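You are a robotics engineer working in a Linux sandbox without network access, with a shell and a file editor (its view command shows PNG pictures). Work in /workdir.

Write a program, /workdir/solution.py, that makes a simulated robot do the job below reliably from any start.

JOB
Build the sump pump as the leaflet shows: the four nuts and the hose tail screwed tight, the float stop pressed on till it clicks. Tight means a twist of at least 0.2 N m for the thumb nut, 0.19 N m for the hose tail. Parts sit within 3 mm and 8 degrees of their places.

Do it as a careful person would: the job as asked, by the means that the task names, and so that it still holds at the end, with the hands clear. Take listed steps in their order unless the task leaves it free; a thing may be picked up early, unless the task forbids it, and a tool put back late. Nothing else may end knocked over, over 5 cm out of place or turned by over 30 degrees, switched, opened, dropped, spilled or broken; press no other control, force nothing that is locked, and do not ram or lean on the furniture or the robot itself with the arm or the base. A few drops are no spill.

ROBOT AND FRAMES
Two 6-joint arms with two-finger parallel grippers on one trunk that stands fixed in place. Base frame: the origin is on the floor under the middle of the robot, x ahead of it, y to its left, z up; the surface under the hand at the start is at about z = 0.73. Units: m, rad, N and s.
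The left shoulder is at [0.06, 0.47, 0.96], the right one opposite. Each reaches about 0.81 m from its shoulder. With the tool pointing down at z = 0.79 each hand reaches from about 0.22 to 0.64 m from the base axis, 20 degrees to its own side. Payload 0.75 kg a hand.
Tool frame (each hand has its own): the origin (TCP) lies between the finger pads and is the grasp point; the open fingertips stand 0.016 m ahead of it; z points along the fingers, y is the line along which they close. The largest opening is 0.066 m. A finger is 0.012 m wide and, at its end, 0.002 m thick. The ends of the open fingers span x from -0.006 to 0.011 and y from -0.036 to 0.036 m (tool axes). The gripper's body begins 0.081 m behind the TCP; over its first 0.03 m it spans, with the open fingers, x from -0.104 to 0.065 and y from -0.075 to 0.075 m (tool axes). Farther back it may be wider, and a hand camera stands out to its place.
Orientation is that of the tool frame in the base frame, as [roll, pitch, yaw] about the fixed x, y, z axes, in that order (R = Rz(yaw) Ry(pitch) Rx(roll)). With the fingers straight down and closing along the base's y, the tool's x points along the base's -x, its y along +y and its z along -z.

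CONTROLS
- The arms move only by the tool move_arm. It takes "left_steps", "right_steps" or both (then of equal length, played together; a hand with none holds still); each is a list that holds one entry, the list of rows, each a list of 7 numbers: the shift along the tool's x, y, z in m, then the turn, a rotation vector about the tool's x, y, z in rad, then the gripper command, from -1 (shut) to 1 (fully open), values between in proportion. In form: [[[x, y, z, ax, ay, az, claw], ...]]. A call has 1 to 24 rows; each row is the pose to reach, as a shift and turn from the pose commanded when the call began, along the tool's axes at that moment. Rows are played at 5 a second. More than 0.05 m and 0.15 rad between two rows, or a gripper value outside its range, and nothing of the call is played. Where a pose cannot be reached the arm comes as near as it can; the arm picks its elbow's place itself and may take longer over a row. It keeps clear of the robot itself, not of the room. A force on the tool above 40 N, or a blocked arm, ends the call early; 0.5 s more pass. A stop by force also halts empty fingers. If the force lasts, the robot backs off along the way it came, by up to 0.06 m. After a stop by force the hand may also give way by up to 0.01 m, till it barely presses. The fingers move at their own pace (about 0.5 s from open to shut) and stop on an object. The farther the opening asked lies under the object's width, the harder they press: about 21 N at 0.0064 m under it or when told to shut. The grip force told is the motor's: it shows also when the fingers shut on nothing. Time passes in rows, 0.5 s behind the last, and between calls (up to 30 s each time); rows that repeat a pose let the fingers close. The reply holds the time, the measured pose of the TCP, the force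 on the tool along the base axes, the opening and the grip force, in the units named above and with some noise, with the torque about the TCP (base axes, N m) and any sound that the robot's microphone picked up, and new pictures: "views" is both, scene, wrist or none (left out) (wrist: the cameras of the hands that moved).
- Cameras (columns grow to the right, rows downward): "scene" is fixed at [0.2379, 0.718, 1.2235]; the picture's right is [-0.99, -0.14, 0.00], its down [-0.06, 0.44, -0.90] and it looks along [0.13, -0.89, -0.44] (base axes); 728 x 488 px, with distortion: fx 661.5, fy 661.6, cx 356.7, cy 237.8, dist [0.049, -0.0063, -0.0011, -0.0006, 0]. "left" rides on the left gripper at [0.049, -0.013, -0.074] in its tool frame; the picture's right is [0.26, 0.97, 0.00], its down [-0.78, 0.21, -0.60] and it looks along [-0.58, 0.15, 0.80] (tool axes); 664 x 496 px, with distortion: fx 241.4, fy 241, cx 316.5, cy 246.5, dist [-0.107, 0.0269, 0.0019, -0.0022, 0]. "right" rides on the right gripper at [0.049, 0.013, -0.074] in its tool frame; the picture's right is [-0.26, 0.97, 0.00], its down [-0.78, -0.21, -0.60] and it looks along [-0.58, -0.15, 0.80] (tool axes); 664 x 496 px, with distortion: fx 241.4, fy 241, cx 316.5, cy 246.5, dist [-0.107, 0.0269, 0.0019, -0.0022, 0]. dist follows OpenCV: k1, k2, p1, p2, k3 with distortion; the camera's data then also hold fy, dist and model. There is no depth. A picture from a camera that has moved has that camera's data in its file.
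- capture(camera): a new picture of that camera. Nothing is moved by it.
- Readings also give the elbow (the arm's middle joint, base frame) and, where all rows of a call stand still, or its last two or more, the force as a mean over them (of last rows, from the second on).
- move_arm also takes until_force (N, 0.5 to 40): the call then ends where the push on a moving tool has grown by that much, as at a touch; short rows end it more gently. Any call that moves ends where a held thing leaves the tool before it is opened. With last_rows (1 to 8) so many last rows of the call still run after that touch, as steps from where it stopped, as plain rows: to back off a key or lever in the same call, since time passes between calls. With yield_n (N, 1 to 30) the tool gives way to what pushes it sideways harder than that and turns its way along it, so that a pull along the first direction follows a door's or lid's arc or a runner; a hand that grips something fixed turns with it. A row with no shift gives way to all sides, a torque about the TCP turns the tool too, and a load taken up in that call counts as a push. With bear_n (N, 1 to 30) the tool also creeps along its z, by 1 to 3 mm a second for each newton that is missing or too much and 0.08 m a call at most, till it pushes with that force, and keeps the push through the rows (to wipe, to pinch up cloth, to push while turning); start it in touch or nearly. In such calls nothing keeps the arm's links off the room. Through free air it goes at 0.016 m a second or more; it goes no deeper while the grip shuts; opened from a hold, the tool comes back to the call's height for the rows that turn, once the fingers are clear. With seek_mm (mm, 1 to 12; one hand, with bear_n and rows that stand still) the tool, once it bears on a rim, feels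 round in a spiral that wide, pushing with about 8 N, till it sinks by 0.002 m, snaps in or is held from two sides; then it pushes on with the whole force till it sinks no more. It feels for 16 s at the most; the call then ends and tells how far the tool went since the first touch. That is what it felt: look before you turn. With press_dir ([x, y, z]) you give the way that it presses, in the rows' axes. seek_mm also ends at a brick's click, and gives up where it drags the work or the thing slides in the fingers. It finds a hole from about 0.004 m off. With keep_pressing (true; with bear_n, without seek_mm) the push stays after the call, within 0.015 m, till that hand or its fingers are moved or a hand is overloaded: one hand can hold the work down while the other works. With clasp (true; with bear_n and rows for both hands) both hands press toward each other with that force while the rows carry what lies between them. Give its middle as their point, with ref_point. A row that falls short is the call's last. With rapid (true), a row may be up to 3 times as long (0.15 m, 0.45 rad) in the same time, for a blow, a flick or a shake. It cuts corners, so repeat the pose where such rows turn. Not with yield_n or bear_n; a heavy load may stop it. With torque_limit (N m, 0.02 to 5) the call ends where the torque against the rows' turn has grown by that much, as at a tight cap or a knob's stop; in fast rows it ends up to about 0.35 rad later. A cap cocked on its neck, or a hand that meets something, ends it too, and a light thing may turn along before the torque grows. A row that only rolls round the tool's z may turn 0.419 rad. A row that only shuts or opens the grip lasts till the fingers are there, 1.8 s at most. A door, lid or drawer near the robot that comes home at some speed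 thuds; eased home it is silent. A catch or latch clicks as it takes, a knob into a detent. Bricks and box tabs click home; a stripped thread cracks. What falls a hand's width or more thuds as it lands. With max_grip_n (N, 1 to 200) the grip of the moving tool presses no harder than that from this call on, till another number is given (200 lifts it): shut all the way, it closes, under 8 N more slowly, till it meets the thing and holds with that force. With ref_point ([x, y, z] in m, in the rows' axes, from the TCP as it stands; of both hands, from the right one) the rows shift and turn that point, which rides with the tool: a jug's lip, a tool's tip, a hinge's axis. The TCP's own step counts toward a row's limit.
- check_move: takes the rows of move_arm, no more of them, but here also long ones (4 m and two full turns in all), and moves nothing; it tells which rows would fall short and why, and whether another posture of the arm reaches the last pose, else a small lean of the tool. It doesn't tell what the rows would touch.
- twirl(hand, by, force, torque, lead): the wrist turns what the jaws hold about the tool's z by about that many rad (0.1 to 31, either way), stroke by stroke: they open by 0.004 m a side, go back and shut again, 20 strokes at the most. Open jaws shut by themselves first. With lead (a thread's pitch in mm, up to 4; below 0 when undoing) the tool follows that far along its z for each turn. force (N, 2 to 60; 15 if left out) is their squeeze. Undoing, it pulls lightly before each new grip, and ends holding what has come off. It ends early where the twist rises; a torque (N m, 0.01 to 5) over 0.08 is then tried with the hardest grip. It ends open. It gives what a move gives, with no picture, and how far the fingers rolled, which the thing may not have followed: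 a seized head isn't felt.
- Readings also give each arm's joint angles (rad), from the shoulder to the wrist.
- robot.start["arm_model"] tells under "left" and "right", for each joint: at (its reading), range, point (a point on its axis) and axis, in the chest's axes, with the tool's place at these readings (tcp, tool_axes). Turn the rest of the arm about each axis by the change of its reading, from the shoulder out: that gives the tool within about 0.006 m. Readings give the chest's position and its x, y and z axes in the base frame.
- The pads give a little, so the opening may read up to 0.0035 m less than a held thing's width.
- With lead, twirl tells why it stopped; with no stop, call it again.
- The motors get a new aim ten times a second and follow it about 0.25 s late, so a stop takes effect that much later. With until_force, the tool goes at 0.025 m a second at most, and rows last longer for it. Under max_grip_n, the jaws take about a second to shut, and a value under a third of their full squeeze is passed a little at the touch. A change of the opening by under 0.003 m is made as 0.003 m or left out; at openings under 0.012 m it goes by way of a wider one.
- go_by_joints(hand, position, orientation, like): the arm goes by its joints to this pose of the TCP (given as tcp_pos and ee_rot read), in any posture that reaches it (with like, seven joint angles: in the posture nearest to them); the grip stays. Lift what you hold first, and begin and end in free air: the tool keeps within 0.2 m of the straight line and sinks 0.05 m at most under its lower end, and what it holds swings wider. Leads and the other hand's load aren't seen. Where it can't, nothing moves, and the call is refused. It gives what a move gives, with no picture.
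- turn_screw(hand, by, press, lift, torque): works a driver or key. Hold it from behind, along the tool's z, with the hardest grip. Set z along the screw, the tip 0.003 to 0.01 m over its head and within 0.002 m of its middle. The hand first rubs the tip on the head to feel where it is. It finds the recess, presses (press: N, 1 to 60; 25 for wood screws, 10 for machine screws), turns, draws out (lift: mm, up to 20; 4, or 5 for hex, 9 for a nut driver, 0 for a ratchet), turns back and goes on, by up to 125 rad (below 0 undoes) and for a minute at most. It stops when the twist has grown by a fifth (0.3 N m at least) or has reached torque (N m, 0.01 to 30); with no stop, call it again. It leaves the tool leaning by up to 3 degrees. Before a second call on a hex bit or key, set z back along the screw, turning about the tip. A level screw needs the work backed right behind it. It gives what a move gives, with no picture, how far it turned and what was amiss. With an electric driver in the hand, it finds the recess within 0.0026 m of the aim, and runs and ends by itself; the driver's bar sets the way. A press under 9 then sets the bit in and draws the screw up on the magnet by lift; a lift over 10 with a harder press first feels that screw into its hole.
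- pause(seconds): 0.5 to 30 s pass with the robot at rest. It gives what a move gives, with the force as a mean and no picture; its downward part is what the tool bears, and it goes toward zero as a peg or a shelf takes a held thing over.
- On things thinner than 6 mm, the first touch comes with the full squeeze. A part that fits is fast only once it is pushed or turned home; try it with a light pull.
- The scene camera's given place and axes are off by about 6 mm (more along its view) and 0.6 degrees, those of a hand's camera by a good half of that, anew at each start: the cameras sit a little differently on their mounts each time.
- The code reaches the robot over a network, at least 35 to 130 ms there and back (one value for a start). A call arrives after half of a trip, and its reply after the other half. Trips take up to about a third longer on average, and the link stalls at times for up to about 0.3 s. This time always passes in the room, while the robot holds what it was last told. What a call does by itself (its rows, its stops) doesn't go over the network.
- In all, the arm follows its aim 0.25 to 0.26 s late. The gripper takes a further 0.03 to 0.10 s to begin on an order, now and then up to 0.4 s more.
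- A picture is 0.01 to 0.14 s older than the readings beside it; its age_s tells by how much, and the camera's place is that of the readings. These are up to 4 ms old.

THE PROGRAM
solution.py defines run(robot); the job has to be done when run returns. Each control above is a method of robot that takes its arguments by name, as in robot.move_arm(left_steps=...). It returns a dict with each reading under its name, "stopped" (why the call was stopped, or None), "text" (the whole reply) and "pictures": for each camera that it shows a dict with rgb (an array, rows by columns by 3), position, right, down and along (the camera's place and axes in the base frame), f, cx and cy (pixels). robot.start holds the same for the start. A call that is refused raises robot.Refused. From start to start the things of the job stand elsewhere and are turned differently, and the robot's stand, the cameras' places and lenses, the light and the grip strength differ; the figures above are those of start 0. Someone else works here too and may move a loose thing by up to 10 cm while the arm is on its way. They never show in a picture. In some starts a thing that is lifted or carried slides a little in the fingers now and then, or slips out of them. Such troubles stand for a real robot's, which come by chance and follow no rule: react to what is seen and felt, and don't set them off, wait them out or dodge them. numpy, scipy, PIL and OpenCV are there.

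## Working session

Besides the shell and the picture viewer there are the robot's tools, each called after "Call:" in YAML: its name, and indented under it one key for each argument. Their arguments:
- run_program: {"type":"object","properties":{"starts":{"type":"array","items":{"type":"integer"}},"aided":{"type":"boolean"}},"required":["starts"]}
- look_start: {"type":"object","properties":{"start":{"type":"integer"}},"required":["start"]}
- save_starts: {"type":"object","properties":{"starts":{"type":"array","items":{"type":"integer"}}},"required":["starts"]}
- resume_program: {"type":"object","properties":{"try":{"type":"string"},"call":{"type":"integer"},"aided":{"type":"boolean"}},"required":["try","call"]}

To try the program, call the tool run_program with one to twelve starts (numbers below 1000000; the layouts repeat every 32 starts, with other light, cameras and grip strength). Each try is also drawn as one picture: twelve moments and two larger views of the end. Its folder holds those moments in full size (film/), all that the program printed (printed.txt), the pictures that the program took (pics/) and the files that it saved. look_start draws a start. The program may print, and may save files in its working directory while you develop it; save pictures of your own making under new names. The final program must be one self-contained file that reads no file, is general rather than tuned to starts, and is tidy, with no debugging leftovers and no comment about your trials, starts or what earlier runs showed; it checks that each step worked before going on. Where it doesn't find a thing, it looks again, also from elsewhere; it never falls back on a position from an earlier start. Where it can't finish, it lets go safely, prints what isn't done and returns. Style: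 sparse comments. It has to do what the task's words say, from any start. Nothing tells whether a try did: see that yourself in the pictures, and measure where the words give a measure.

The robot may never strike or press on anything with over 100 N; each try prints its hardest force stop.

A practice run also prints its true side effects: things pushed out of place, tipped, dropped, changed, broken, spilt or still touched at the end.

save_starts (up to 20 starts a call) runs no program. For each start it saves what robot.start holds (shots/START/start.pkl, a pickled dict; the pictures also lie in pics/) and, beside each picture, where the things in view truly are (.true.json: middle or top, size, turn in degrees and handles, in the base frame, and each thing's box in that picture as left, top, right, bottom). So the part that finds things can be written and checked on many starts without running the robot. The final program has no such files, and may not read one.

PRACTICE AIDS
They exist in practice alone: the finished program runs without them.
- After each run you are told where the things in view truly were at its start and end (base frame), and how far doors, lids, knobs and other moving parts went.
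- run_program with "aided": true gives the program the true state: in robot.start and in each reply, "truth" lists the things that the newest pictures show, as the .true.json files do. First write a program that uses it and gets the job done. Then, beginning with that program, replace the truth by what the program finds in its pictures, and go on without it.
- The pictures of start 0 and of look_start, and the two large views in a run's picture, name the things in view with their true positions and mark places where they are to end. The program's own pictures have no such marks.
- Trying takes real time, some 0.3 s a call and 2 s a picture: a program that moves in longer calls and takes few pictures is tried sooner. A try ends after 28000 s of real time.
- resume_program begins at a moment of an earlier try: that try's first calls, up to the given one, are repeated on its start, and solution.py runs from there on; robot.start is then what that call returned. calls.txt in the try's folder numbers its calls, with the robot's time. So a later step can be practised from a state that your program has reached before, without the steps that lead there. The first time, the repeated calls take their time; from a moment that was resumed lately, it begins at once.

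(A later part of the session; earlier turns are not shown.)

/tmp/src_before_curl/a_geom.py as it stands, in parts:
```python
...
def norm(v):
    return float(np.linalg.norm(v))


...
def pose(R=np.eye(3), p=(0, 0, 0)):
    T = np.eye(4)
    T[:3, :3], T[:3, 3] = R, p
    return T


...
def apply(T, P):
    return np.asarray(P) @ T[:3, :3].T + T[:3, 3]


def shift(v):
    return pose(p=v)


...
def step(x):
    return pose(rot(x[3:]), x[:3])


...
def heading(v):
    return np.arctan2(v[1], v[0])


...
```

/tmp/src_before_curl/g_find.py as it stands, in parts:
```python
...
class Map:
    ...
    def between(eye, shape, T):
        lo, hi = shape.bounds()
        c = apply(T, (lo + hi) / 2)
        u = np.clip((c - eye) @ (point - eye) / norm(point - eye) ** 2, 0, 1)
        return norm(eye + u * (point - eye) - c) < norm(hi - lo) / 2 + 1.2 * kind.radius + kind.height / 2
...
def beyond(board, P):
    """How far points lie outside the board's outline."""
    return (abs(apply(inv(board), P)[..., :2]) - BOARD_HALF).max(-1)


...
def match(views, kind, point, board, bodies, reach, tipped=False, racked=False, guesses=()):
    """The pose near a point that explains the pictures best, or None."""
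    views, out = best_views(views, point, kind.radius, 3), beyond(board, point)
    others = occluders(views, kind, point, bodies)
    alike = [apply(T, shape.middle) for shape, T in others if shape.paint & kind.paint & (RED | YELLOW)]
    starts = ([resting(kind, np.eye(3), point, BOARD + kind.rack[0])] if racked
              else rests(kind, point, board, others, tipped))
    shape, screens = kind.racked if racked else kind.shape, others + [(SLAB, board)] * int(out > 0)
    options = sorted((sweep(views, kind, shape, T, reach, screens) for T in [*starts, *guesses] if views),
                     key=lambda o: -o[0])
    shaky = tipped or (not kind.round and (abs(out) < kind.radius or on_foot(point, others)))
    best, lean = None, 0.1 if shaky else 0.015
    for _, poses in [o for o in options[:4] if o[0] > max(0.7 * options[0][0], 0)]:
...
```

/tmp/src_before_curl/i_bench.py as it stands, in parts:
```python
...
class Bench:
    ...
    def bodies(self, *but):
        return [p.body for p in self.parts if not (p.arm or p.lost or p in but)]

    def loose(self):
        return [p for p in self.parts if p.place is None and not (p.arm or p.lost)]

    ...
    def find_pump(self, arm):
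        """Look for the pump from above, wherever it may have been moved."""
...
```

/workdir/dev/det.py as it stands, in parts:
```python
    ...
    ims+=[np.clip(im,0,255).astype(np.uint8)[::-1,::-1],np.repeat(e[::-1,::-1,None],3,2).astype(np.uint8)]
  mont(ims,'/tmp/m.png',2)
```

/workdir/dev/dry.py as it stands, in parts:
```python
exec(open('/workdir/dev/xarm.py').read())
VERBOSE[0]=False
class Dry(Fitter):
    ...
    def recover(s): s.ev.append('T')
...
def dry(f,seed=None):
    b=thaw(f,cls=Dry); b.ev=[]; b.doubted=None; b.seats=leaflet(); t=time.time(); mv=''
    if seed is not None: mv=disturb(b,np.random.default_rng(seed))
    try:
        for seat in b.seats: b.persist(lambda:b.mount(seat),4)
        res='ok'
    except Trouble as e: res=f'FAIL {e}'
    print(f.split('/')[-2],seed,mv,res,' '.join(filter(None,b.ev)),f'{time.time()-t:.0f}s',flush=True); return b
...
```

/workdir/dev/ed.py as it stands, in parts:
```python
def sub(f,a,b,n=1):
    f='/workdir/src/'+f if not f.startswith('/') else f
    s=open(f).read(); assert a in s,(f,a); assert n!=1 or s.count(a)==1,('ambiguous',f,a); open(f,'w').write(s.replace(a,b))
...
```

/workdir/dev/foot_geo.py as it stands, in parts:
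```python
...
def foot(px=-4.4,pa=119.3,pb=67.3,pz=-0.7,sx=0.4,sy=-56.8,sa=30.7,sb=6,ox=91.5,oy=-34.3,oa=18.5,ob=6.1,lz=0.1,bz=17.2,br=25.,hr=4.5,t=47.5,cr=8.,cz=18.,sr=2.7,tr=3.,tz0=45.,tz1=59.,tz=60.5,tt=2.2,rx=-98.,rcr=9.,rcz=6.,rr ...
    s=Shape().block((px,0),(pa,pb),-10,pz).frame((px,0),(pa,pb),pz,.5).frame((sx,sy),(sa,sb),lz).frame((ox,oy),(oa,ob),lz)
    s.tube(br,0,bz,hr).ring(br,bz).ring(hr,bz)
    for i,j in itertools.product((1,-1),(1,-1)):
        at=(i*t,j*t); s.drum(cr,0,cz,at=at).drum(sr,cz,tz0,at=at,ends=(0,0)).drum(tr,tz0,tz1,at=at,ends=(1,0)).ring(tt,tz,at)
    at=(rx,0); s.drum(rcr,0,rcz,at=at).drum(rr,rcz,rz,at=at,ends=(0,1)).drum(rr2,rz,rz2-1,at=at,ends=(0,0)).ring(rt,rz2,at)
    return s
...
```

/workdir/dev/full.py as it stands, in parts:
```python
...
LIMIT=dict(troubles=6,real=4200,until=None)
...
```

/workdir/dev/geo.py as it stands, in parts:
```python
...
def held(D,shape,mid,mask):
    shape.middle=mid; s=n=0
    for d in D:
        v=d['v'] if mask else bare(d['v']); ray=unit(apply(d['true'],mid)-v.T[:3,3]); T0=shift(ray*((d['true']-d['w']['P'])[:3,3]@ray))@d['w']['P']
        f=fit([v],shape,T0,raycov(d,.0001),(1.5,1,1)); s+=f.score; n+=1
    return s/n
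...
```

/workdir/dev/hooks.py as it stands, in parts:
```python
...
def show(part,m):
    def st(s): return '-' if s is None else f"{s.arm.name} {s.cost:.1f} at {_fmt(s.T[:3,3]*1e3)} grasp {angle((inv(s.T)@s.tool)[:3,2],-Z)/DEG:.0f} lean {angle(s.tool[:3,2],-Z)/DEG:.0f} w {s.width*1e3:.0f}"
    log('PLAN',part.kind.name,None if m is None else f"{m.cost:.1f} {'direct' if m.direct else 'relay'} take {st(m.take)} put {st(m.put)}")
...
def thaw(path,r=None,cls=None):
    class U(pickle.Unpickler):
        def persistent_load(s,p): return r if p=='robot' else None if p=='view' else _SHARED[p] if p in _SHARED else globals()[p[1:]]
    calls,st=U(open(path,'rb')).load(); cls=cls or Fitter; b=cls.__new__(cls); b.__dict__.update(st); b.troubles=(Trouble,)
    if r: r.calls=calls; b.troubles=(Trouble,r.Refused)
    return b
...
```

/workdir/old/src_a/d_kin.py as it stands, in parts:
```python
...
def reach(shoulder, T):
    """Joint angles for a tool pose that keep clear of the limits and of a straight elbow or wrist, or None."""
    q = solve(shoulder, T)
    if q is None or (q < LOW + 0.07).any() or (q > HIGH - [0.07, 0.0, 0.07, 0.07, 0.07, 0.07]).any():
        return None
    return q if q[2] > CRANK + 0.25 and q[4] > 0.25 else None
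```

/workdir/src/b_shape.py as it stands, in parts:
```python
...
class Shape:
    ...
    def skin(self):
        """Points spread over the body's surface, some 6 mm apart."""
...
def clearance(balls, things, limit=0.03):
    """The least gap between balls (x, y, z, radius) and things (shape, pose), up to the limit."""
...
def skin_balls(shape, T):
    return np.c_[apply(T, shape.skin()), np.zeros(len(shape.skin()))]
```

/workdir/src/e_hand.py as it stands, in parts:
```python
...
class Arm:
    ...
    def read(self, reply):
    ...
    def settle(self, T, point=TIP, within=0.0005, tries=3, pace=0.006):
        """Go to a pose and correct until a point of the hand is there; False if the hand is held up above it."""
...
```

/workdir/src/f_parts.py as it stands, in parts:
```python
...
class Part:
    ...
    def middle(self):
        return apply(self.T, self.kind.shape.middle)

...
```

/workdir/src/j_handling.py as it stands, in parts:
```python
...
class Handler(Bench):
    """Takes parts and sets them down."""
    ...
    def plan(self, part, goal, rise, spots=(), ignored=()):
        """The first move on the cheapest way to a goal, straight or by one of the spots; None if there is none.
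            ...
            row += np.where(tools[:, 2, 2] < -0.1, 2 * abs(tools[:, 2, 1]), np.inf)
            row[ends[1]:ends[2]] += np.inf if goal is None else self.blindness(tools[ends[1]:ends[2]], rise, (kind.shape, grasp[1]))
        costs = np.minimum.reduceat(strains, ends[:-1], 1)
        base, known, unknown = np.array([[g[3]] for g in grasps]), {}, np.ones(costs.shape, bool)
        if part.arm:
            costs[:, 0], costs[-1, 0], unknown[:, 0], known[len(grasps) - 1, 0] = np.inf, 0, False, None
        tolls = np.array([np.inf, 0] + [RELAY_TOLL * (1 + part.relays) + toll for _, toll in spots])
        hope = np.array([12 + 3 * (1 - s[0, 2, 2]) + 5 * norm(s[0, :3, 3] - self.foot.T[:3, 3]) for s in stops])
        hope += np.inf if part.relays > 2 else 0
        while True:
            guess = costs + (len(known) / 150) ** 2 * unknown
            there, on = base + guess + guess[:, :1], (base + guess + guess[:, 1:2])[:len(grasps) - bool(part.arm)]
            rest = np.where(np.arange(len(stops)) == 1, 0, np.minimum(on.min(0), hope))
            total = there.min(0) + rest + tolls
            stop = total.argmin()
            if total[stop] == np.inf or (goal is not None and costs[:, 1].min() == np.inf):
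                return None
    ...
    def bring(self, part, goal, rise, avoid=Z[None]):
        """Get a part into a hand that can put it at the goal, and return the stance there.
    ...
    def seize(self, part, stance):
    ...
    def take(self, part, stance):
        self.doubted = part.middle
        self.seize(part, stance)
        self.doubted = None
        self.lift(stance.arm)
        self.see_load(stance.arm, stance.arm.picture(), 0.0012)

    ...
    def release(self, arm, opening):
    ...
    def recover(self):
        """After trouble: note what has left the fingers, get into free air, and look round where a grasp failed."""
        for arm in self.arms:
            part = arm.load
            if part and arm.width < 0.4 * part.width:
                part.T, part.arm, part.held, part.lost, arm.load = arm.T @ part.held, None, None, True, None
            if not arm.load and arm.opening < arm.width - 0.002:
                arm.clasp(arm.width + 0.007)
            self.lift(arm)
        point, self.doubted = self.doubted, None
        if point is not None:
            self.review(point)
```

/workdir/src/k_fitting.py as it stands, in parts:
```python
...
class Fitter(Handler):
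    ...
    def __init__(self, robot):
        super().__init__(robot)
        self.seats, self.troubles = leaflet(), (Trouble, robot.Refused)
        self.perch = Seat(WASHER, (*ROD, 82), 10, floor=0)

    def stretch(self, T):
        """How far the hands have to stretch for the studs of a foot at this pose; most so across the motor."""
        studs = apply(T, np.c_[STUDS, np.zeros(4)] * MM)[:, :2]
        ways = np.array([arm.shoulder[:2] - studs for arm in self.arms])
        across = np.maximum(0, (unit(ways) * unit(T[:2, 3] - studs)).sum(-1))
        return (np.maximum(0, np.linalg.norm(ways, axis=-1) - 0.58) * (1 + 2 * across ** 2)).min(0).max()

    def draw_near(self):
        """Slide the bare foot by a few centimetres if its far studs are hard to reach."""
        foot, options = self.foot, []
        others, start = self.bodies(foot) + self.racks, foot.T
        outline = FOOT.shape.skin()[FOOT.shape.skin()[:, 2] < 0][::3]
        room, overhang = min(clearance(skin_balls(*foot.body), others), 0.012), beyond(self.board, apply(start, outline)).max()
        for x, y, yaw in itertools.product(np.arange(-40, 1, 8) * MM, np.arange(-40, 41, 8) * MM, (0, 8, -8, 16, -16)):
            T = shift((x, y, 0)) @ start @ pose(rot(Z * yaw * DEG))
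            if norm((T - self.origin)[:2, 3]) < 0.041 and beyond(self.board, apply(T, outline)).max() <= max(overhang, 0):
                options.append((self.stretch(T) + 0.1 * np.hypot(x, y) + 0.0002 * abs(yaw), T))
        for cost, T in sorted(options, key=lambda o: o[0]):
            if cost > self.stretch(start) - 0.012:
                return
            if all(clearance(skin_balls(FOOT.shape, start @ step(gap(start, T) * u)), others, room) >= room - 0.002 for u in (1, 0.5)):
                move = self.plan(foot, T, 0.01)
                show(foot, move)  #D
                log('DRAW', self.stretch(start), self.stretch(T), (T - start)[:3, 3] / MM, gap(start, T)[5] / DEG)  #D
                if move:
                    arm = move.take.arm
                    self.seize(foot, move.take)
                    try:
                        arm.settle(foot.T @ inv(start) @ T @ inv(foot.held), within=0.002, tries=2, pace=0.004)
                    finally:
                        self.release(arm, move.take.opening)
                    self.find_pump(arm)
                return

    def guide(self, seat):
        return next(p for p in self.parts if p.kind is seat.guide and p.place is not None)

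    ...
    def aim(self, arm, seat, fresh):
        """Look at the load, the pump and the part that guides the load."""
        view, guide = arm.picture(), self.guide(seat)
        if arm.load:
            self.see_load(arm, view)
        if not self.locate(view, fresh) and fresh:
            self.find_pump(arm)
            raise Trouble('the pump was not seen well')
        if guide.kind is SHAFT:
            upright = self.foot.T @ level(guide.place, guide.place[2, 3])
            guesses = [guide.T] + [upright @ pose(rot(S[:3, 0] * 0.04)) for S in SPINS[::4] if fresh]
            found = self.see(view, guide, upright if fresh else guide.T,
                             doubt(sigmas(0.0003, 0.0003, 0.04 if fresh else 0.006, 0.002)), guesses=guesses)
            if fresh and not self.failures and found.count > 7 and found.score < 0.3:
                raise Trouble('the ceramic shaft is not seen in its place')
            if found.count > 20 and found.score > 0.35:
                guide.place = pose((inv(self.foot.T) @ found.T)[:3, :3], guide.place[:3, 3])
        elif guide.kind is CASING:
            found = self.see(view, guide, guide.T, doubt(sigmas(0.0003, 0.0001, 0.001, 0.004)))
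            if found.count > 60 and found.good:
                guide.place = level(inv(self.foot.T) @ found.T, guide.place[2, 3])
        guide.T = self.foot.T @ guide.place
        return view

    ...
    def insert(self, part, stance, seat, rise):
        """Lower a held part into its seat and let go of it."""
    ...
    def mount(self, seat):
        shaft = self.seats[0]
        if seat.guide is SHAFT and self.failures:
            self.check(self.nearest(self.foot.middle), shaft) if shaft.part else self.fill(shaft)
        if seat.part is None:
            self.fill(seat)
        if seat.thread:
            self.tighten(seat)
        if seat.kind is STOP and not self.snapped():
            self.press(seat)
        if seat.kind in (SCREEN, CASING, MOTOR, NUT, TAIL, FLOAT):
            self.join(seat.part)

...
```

```bash
cd /workdir; for r in runs/04[345]*; do echo -n "${r#runs/} "; grep -E "WRENCH|TIGHT|DRAW" $r/log.txt | awk '/DRAW/{printf "D%s>%s ",$3,$4} /WRENCH/{printf "| %s%d r%d ",substr($3,1,1),$4,$6-$5} /TIGHT/{printf "t%d/%d ",$5,$6}'; echo; done
```

```text
043_start65 D0.02>0.00 
043_start69 | r0 r64 t5/45 | r0 r64 t5/46 | r0 r64 t5/40 | r10 r164 t5/33 | r4 r164 t5/20 
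043_start74 D0.07>0.02 | r0 r64 t5/42 | r0 r64 t5/42 | r0 r64 t5/48 | r10 r164 t5/33 | r0 r164 t5/21 
043_start76 
043_start78 D0.12>0.06 | r0 r64 t5/41 | r0 r64 t5/41 | r5 r24 t5/110 | r9 r164 t5/31 | r0 r164 t5/20 
043_start79 D0.09>0.00 | r0 r60 t5/43 | r0 r64 t5/41 | r0 r60 t5/45 | r10 r164 t5/31 | r0 r164 t5/21 
043_start82 | r0 r60 t5/45 | r0 r64 t5/41 | r0 r64 t5/43 | r10 r164 t5/34 | r0 r164 t5/20 
043_start84 D0.05>0.02 | l0 r64 t5/41 | l8 r60 t5/42 | r0 r64 t5/43 | l10 r164 t5/31 | l0 r164 t5/20 
043_start87 D0.10>0.05 
043_start88 D0.08>0.05 
043_start91 | l0 r64 t5/44 | l0 r64 t5/41 | r0 r64 t5/41 | l10 r164 t5/30 | r0 r164 t5/20 
043_start94 | r0 r64 t5/41 | r0 r64 t5/41 | r0 r68 t5/41 | r10 r164 t5/30 | r0 r164 t5/20 
044_start102 D0.07>0.03 | r0 r68 t5/45 | r0 r60 t5/46 | l21 r68 t5/46 | r10 r164 t5/30 | r0 r164 t5/20 
044_start103 | r0 r60 t5/44 | r0 r64 t5/41 | r0 r64 t5/41 | r9 r164 t5/30 | r0 r164 t5/20 
044_start105 | r0 r60 t5/43 | r0 r64 t5/41 | r0 r64 t5/62 | r9 r164 t5/31 | r0 r164 t5/20 
044_start112 D0.03>0.00 | l10 r164 t5/35 | r0 r60 t5/44 | l0 r64 t5/41 | l0 r64 t5/47 | l0 r164 t5/21 
044_start113 
044_start115 | r0 r64 t5/41 | r0 r64 t5/41 | r0 r68 t5/39 | r0 r64 t5/43 | r0 r164 t5/20 
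044_start117 D0.09>0.00 | r0 r60 t5/43 | r0 r64 t5/41 | r0 r60 t5/44 | r9 r164 t5/33 | r0 r164 t5/20 
044_start118 D0.02>0.00 | r0 r64 t5/41 | r0 r64 t5/41 | r0 r64 t5/44 | r9 r164 t5/30 | r0 r164 t5/20 
044_start121 | r0 r64 t5/42 | r0 r60 t5/43 | r0 r60 t5/42 | r9 r164 t5/31 | r0 r164 t5/20 
044_start122 | r7 r80 t5/56 | l0 r64 t5/43 | l9 r80 t5/34 | r10 r164 t5/31 | r0 r164 t5/20 
044_start96 | r0 r60 t5/43 | r0 r64 t5/42 | r0 r64 t5/42 | r10 r164 t5/30 | r0 r164 t5/20 
044_start99 | r0 r64 t5/41 | r0 r64 t5/41 | r0 r64 t5/41 | r0 r64 t5/41 | r0 r164 t5/20 
045_start100 D0.04>0.01 | r9 r84 t5/37 | l0 r64 t5/41 | l7 r80 t5/34 | r9 r164 t5/30 | r0 r164 t5/20 
045_start101 | r0 r60 t5/43 | r0 r64 t5/42 | r0 r64 t5/40 | r9 r164 t5/29 | r4 r164 t5/20 
045_start108 | r20 r76 t5/48 | l0 r64 t5/40 | l20 r76 | l20 r72 t5/43 | r9 r164 t5/34 | r6 r164 t5/21 
045_start111 D0.09>0.00 | r0 r64 t5/45 | r0 r64 t5/41 | r0 r64 t5/41 | r10 r164 t5/31 | r0 r164 t5/20 
045_start119 D0.09>0.05 | r2 r48 t5/51 | r0 r64 t5/46 | r0 r64 t5/50 | r0 r60 t5/45 | r6 r164 t5/21 
045_start120 D0.08>0.05 
045_start123 
045_start124 | r0 r64 t5/50 | r0 r64 t5/42 | r0 r64 t5/41 | r0 r64 t5/40 | r0 r164 t5/20 
045_start127 D0.13>0.11 | r0 r64 t5/41 | r0 r64 t5/43 | l36 r16 t0/204 | r0 r64 t5/43 
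045_start145 
045_start97 D0.02>0.00 
045_start98 D0.09>0.02 | r0 r64 t5/44 | r0 r64 t5/41 | r2 r52 t5/52 | r10 r164 t5/31 
```

```bash
cd /workdir; grep -h DRAW runs/045_start127/log.txt runs/045_start120/log.txt runs/045_start119/log.txt runs/043_start78/log.txt; cat dev/dry.py; cat > /tmp/v.py <<'E'
exec(open('/workdir/dev/xarm.py').read())
ims=[]
for r in ('045_start127','045_start120','045_start119','043_start78'):
    b=thaw(f'/workdir/runs/{r}/ck_survey.pkl'); im=np.full((400,660,3),255,np.uint8)
    px=lambda P:np.c_[(0.38-P[:,1])*750,(0.7-P[:,0])*750].astype(np.int32)
    cv2.polylines(im,[px(apply(b.board,np.array([[1,1,0],[1,-1,0],[-1,-1,0],[-1,1,0]])*[.16,.4,0]))],True,(200,150,0))
    for p in b.parts:
        cv2.polylines(im,[cv2.convexHull(px(apply(p.T,p.kind.shape.skin())))],True,(0,0,0)); cv2.putText(im,p.kind.name.split()[-1][:3],tuple(px(p.middle[None])[0].tolist()),0,.35,(0,0,255))
    for s,T in b.racks: cv2.polylines(im,[cv2.convexHull(px(apply(T,s.skin())))],True,(255,0,0))
    for s in px(apply(b.foot.T,np.c_[STUDS,np.zeros(4)]*MM)): cv2.circle(im,tuple(s.tolist()),3,(255,0,255),-1)
    for a in b.arms:
        for R in (.58,.62): cv2.circle(im,tuple(px(a.shoulder[None])[0].tolist()),int(R*750),(0,160,0))
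    cv2.putText(im,r,(5,15),0,.5,(0,0,0)); ims.append(im); print(r,b.foot.T[:3,3],heading(b.foot.T[:3,0])/DEG,b.stretch(b.foot.T))
Image.fromarray(np.vstack([np.hstack(ims[:2]),np.hstack(ims[2:])])).save('/tmp/m.png')
E
python3 /tmp/v.py
```

```text
[54] DRAW 0.13 0.11 [-16.,16.,0.] 0.00
[55] DRAW 0.08 0.05 [-16.,-16.,0.] 0.00
[55] DRAW 0.09 0.05 [0.,-24.,0.] -8.00
[54] DRAW 0.12 0.06 [-8.,-24.,0.] -16.00
exec(open('/workdir/dev/xarm.py').read())
VERBOSE[0]=False
class Dry(Fitter):
    def take(s,part,st):
        s.ev.append(f"{part.kind.name.split()[-1]}{angle(st.tool[:3,2],-Z)/DEG:.0f}" if angle(st.tool[:3,2],-Z)>50*DEG or st.cost>2.5 else '')
        part.T=st.T; part.arm=st.arm; st.arm.load=part; st.arm.width=st.width-.001; part.held=inv(st.tool)@st.T; part.shape=part.kind.shape
    def drop(s,part,T): part.arm.load=None; part.arm=part.held=None; part.T=T
    def set_down(s,part,st): s.ev.append('R'+part.kind.name.split()[-1]); s.drop(part,st.T); part.relays+=1
    def insert(s,part,st,seat,rise):
        T=s.site(seat)@pose((inv(s.site(seat))@st.T)[:3,:3]); s.drop(part,T); part.place=inv(s.foot.T)@T; seat.part=part
    def search(s,part): part.unsure=False; return not part.lost
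    def tighten(s,seat): WR and s.wrench(seat)
    def press(s,seat): pass
    def join(s,part): pass
    def check(s,*a): pass
    def recover(s): s.ev.append('T')
WR=False
def layouts():
    out={}
    for f in sorted(glob.glob('/workdir/runs/04[1-9]*/ck_near.pkl')+glob.glob('/workdir/runs/05*/ck_near.pkl')): out[int(f.split('start')[1].split('/')[0])%32]=f
    return out
def disturb(b,rng):
    for _ in range(200):
        p=rng.choice([p for p in b.loose() if p.T[2,2]>.99]); d=rot(Z*rng.uniform(0,6.3))@X*rng.uniform(.03,.1)
        T=shift(d)@p.T@pose(rot(Z*rng.uniform(-.5,.5))); T[2,3]=BOARD
        if beyond(b.board,T[:3,3])<-.01 and clearance(skin_balls(p.kind.shape,T),b.bodies(p)+b.racks)>.003 and min(norm((T[:3,3]-a.shoulder)[:2]) for a in b.arms)<.74:
            p.T=T; p.shape=p.kind.shape; return p.kind.name
def dry(f,seed=None):
    b=thaw(f,cls=Dry); b.ev=[]; b.doubted=None; b.seats=leaflet(); t=time.time(); mv=''
    if seed is not None: mv=disturb(b,np.random.default_rng(seed))
    try:
        for seat in b.seats: b.persist(lambda:b.mount(seat),4)
        res='ok'
    except Trouble as e: res=f'FAIL {e}'
    print(f.split('/')[-2],seed,mv,res,' '.join(filter(None,b.ev)),f'{time.time()-t:.0f}s',flush=True); return b
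if __name__=='__main__':
    L=layouts(); 
    for k in (map(int,sys.argv[2:]) if sys.argv[2:] else sorted(L)):
        for seed in eval(sys.argv[1]):
            if k in L: dry(L[k],None if seed is None else seed*32+k)
045_start127 [ 0.5  -0.1   0.75] -89.56412971864648 0.12859401646088864
045_start120 [0.49 0.03 0.75] -90.49600598322726 0.07633247956035331
045_start119 [ 0.46 -0.1   0.75] 9.614649270089892 0.09090710954245794
043_start78 [ 0.48 -0.1   0.75] -87.31326122407508 0.11857328666165379
```

View /tmp/m.png

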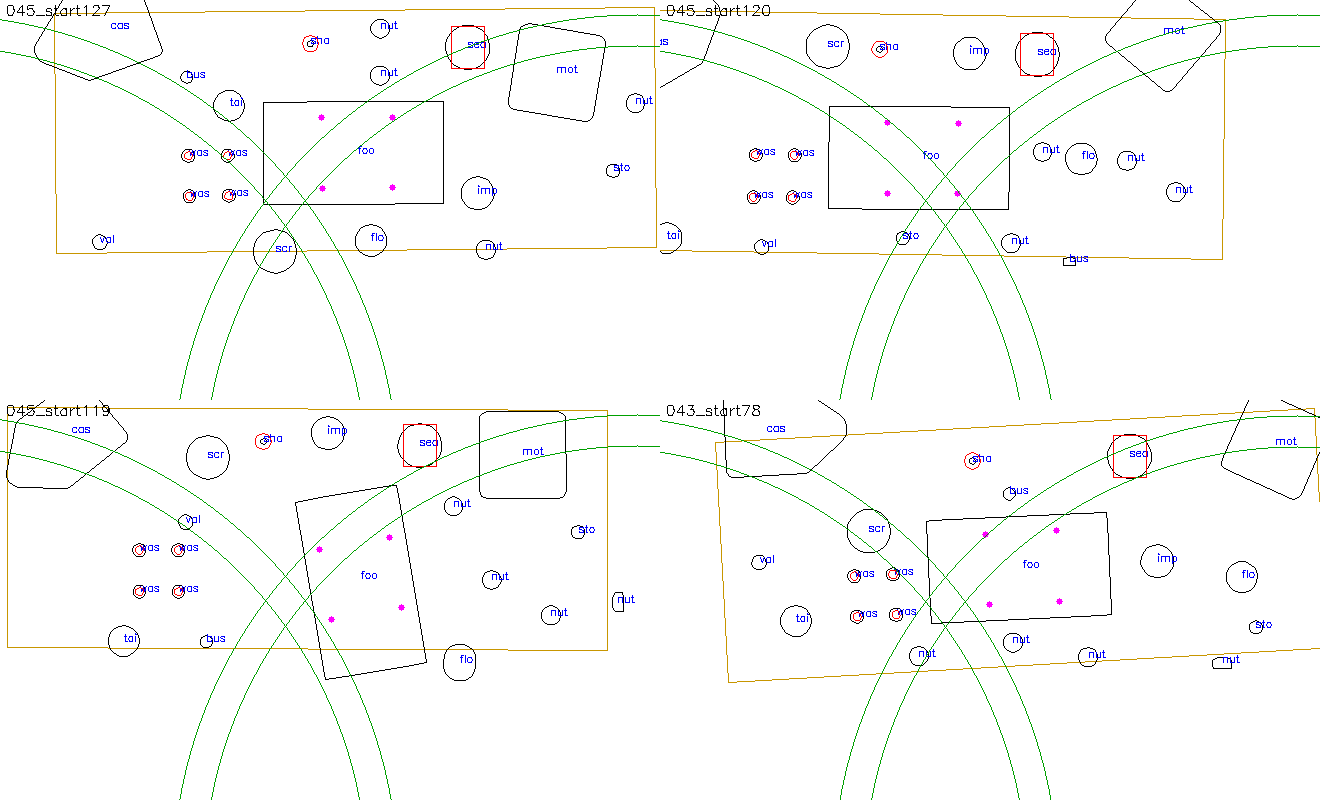

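```bash
cd /workdir; cat > /tmp/e.py <<'E'
import sys; sys.path.insert(0,'/workdir/dev')
from ed import *
f='k_fitting.py'
between(f,"    def draw_near(self):","    def guide(self, seat):",'''    def handier(self):
        """A pose for the foot that is worth the move, the small parts in its way and the space it needs; or None."""
        start, options = self.foot.T, []
        small = [p for p in self.loose() if p.kind.round and p.kind is not MOTOR and not p.kind.rack]
        fixed, outline = self.bodies(self.foot, *small) + self.racks, FOOT.shape.skin()[FOOT.shape.skin()[:, 2] < 0][::3]
        room = min(clearance(skin_balls(*self.foot.body), self.bodies(self.foot) + self.racks), 0.012) - 0.002
        overhang = max(beyond(self.board, apply(start, outline)).max(), 0)
        for x, y, yaw in itertools.product(np.arange(-40, 1, 8) * MM, np.arange(-40, 41, 8) * MM, range(-16, 17, 8)):
            T = shift((x, y, 0)) @ start @ pose(rot(Z * yaw * DEG))
            x0 = gap(self.origin, T)
            if norm(x0[:2]) < 0.041 and abs(x0[5]) < 0.35 and beyond(self.board, apply(T, outline)).max() <= overhang:
                options.append((self.stretch(T) + 0.1 * np.hypot(x, y) + 0.0002 * abs(yaw), T))
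        least, best = self.stretch(start) - 0.012, None
        for cost, T in sorted(options, key=lambda o: o[0]):
            if cost > least:
                break
            swept = np.vstack([skin_balls(FOOT.shape, start @ step(gap(start, T) * u)) for u in (1, 0.5)])
            blockers = [p for p in small if clearance(swept, [p.body], room) < room]
            if cost + 0.016 * len(blockers) < least and clearance(swept, fixed, room) >= room:
                least, best = cost + 0.016 * len(blockers), (T, blockers, swept[:, :3])
        return best

    def draw_near(self):
        """Slide the bare foot by a few centimetres if its far studs are hard to reach."""
        foot, start, better = self.foot, self.foot.T, self.handier()
        if not better:
            return
        T, blockers, swept = better
        log('DRAW', self.stretch(start), self.stretch(T), (T - start)[:3, 3] / MM, gap(start, T)[5] / DEG, [p.kind.name for p in blockers])  #D
        for part in [arm.load for arm in self.arms if arm.load] + blockers:
            self.bring(part, None, 0, swept)
        move = self.plan(foot, T, 0.01)
        show(foot, move)  #D
        if move:
            arm = move.take.arm
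            self.seize(foot, move.take)
            try:
                arm.settle(foot.T @ inv(start) @ T @ inv(foot.held), within=0.002, tries=2, pace=0.004)
            finally:
                self.release(arm, move.take.opening)
            self.find_pump(arm)

''')
sub(f,"found.count > 20 and found.score > 0.35:","found.count > 9 and found.score > (0.35 if found.count > 20 else SEEN):")
sub(f,"        if seat.guide is SHAFT and self.failures:","        if seat.kind is BUSH and self.failures:")
sub(f,"(Trouble, robot.Refused)","(Trouble, robot.Refused, ValueError)")
sub(f,"p.kind.round and p.kind is not MOTOR and not p.kind.rack","p.kind.round and not p.kind.rack")
sub('g_find.py',"if shape.paint & kind.paint & (RED | YELLOW)]","if shape is kind.shape or shape.paint & kind.paint & (RED | YELLOW)]")
sub('j_handling.py','''            if part and arm.width < 0.4 * part.width:
''','''            if part and part.kind is WASHER and 0.001 < arm.width < 0.4 * part.width:
                # It has flipped and is pinched by its faces.
                part.held, part.width, part.unsure = pose(rot(X * np.pi / 2), part.held[:3, 3]), arm.width, True
            if part and arm.width < 0.4 * part.width:
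''')
E
python3 /tmp/e.py; cat > /tmp/v.py <<'E'
exec(open('/workdir/dev/dry.py').read().split("if __name__")[0])
out={}
for f in sorted(glob.glob('/workdir/runs/04[1-9]*/ck_survey.pkl')): out[int(f.split('start')[1].split('/')[0])%32]=f
for k,f in sorted(out.items()):
    b=thaw(f,cls=Dry); b.origin=b.foot.T; b.ev=[]; t=time.time(); h=b.handier()
    if h:
        T,bl,sw=h; s0=b.stretch(b.foot.T)
        for p in bl: b.bring(p,None,0,sw)
        m=b.plan(b.foot,T,.01)
        print(k,'%.3f > %.3f'%(s0,b.stretch(T)),(T-b.foot.T)[:2,3]*1e3,round(gap(b.foot.T,T)[5]/DEG),[(p.kind.name,p.T[:2,3]) for p in bl],b.ev,m and round(m.cost,1),'%.1fs'%(time.time()-t))
    else: print(k,'%.3f'%b.stretch(b.foot.T))
E
export OMP_NUM_THREADS=1 OPENBLAS_NUM_THREADS=1; python3 /tmp/v.py
```

```text
0 0.000
1 0.018 > 0.000 [ 0. 24.] 0 [] [] 1.2 0.3s
2 0.086 > 0.019 [-24. -32.] -16 [] [] 2.4 0.2s
3 0.000
4 0.041 > 0.013 [-24. -16.] 0 [] [] 1.9 0.2s
5 0.000
6 0.068 > 0.027 [-16.  16.] 16 [] [] 1.7 0.2s
7 0.000
8 0.000
9 0.012
10 0.075 > 0.019 [-24. -32.] 8 [] [] 1.9 0.2s
11 0.006
12 0.060
13 0.104 > 0.000 [-32. -16.] 16 [] [] 1.7 0.4s
14 0.119 > 0.000 [-32. -24.] 8 [('thumb nut', array([ 0.56, -0.25]))] ['', 'Rnut'] 1.7 0.4s
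15 0.092 > 0.000 [-32. -24.] 0 [] [] 1.7 0.2s
16 0.033 > 0.000 [-8. 16.] 8 [] [] 1.5 0.1s
17 0.000
18 0.012
19 0.000
20 0.052 > 0.017 [0. 8.] 16 [] [] 2.2 0.2s
21 0.089 > 0.000 [-32. -16.] 0 [] [] 1.2 0.2s
22 0.024 > 0.000 [-8. -8.] 0 [] [] 1.9 0.2s
23 0.091 > 0.012 [  0. -40.] 0 [('switch float', array([0.42, 0.03]))] ['', 'Rfloat'] 1.4 0.4s
24 0.076 > 0.054 [-16. -16.] 0 [] [] 2.3 0.4s
25 0.008
26 0.020
27 0.012
28 0.000
29 0.000
30 0.000
31 0.129 > 0.058 [-32. -24.] -16 [('switch float', array([ 0.48, -0.33])), ('impeller', array([ 0.42, -0.27]))] ['', 'Rfloat', '', 'Rimpeller'] 2.5 1.0s
```

```bash
cd /workdir; sed -i 's/0.016 \* len(blockers)/0.012 * len(blockers)/g' src/k_fitting.py; ls runs/045_start145/ck_trouble* runs/045_start98/ck_trouble* runs/045_start97/ck_trouble5*; cat > /tmp/v.py <<'E'
exec(open('/workdir/dev/dry.py').read().split("if __name__")[0])
VERBOSE[0]=True
for f in ('045_start98/ck_trouble1073','045_start145/ck_trouble560','045_start97/ck_trouble511'):
    f=glob.glob('/workdir/runs/'+f[:-1]+'*')[0]
    b=thaw(f,cls=Dry); b.ev=[]; arm=[a for a in b.arms if a.load][0]; p=arm.load; t=time.time()
    if '97' in f:
        b.lift=lambda a:None; Handler.recover(b); print(p.unsure,p.arm,arm.width)
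    b.bring(p,None,0); print(f,p.T,time.time()-t)
E
export OMP_NUM_THREADS=1 OPENBLAS_NUM_THREADS=1; python3 /tmp/v.py; head -c 1500 runs/045_start97/calls.txt; cat solution.py
```

```text
runs/045_start145/ck_trouble195.pkl
runs/045_start145/ck_trouble540.pkl
runs/045_start145/ck_trouble560.pkl
runs/045_start145/ck_trouble561.pkl
runs/045_start97/ck_trouble511.pkl
runs/045_start97/ck_trouble531.pkl
runs/045_start97/ck_trouble562.pkl
runs/045_start98/ck_trouble1050.pkl
runs/045_start98/ck_trouble1073.pkl
runs/045_start98/ck_trouble1074.pkl
runs/045_start98/ck_trouble136.pkl
PLAN check valve 17.7 relay take - put right 0.2 at [543.,-149.6,757.8] grasp 68 lean 0 w 9
/workdir/runs/045_start98/ck_trouble1073.pkl [[ 0.19 -0.86 -0.48  0.54]
 [ 0.32  0.52 -0.8  -0.15]
 [ 0.93 -0.    0.37  0.76]
 [ 0.    0.    0.    1.  ]] 0.7795329093933105
PLAN stud washer 15.0 relay take - put left 0.0 at [395.1,51.3,753.9] grasp 34 lean 0 w 17
/workdir/runs/045_start145/ck_trouble560.pkl [[ 0.45  0.84  0.3   0.4 ]
 [-0.7   0.54 -0.46  0.05]
 [-0.55 -0.01  0.83  0.75]
 [ 0.    0.    0.    1.  ]] 1.4881086349487305
True <__main__.Arm object at 0x7fe127167410> 0.0022
PLAN stud washer 17.1 relay take - put left 0.0 at [290.8,22.6,757.6] grasp 90 lean 0 w 2
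/workdir/runs/045_start97/ck_trouble511.pkl [[-0.5   0.   -0.87  0.29]
 [ 0.87  0.   -0.5   0.02]
 [ 0.   -1.   -0.    0.76]
 [ 0.    0.    0.    1.  ]] 0.22072505950927734
1 0.1 s capture
2 2.2 s go_by_joints
3 5.4 s move_arm
4 6.2 s go_by_joints
5 8.4 s move_arm
6 8.5 s capture
7 14.0 s move_arm
8 14.0 s capture
9 17.5 s move_arm
10 17.6 s capture
11 23.3 s move_arm
12 24.3 s move_arm
13 24.3 s capture
14 24.6 s capture
15 30.5 s move_arm
16 35.7 s move_arm
17 35.8 s capture
18 40.5 s move_arm
19 40.6 s capture
20 46.2 s move_arm
21 47.2 s move_arm
22 47.3 s capture
23 52.9 s move_arm
24 54.7 s move_arm
25 54.8 s capture
26 61.3 s move_arm
27 61.4 s capture
28 64.2 s move_arm
29 64.3 s capture
30 66.8 s move_arm
31 66.8 s capture
32 69.9 s move_arm
33 70.0 s capture
34 72.4 s move_arm
35 72.5 s capture
36 75.9 s move_arm
37 76.0 s capture
38 80.0 s move_arm
39 84.9 s move_arm
40 84.9 s capture
41 87.0 s move_arm
42 87.0 s capture
43 89.3 s move_arm
44 89.4 s capture
45 92.2 s move_arm
46 92.3 s capture
47 94.5 s move_arm
48 94.6 s capture
49 96.8 s move_arm
50 96.9 s capture
51 99.8 s move_arm
52 99.9 s capture
53 102.1 s move_arm
54 102.2 s capture
55 105.8 s move_arm
56 105.9 s capture
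57 128.1 s move_arm
58 128.2 s capture
59 130.6 s move_arm
60 131.3 s move_arm
61 132.1 s move_arm
62 132.9 s move_arm
63 133.0 s capture
64 134.8 s move_arm
65 135.6 s move_arm
66 136.4 s move_arm
67 137.6 s move_arm
68 139.4 s move_arm
69 140.9 s move_arm
70 142.5 s move_arm
71 143.9 s move_arm
72 145.5 s move_arm
73 146.3 s move_arm
74 147.5 s move_arm
75 149.6 s move_arm
76 151.6 s move_arm
77 154.0 s move_arm
78 154.1 s capture
79 159.6 s move_arm
80 165.exec(open('/workdir/dev/full.py').read())
LIMIT.update(troubles=10,real=5400)
```

```bash
cd /workdir; export OMP_NUM_THREADS=1 OPENBLAS_NUM_THREADS=1; python3 dev/dry.py '[None]' 2 24 31 4
```

```text
045_start98 None  ok Rvalve valve54 Rtail 17s
045_start120 None  ok Rmotor Rwasher Rnut Rfloat 22s
045_start127 None  ok Rbush Rcasing Rnut Rvalve Rtail 25s
045_start100 None  ok Rwasher Rnut Rvalve Rfloat 37s
```

```bash
cd /workdir; sed -i 's/hope += np.inf if part.relays > 2 else 0/hope += np.inf if part.relays > 2 and goal is not None else 0/' src/j_handling.py; cat > solution.py <<'E'
exec(open('/workdir/dev/full.py').read())
LIMIT.update(troubles=10,real=6200)
E
python3 -c "exec(open('/workdir/dev/xarm.py').read())"
```

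```text
(no output)
```

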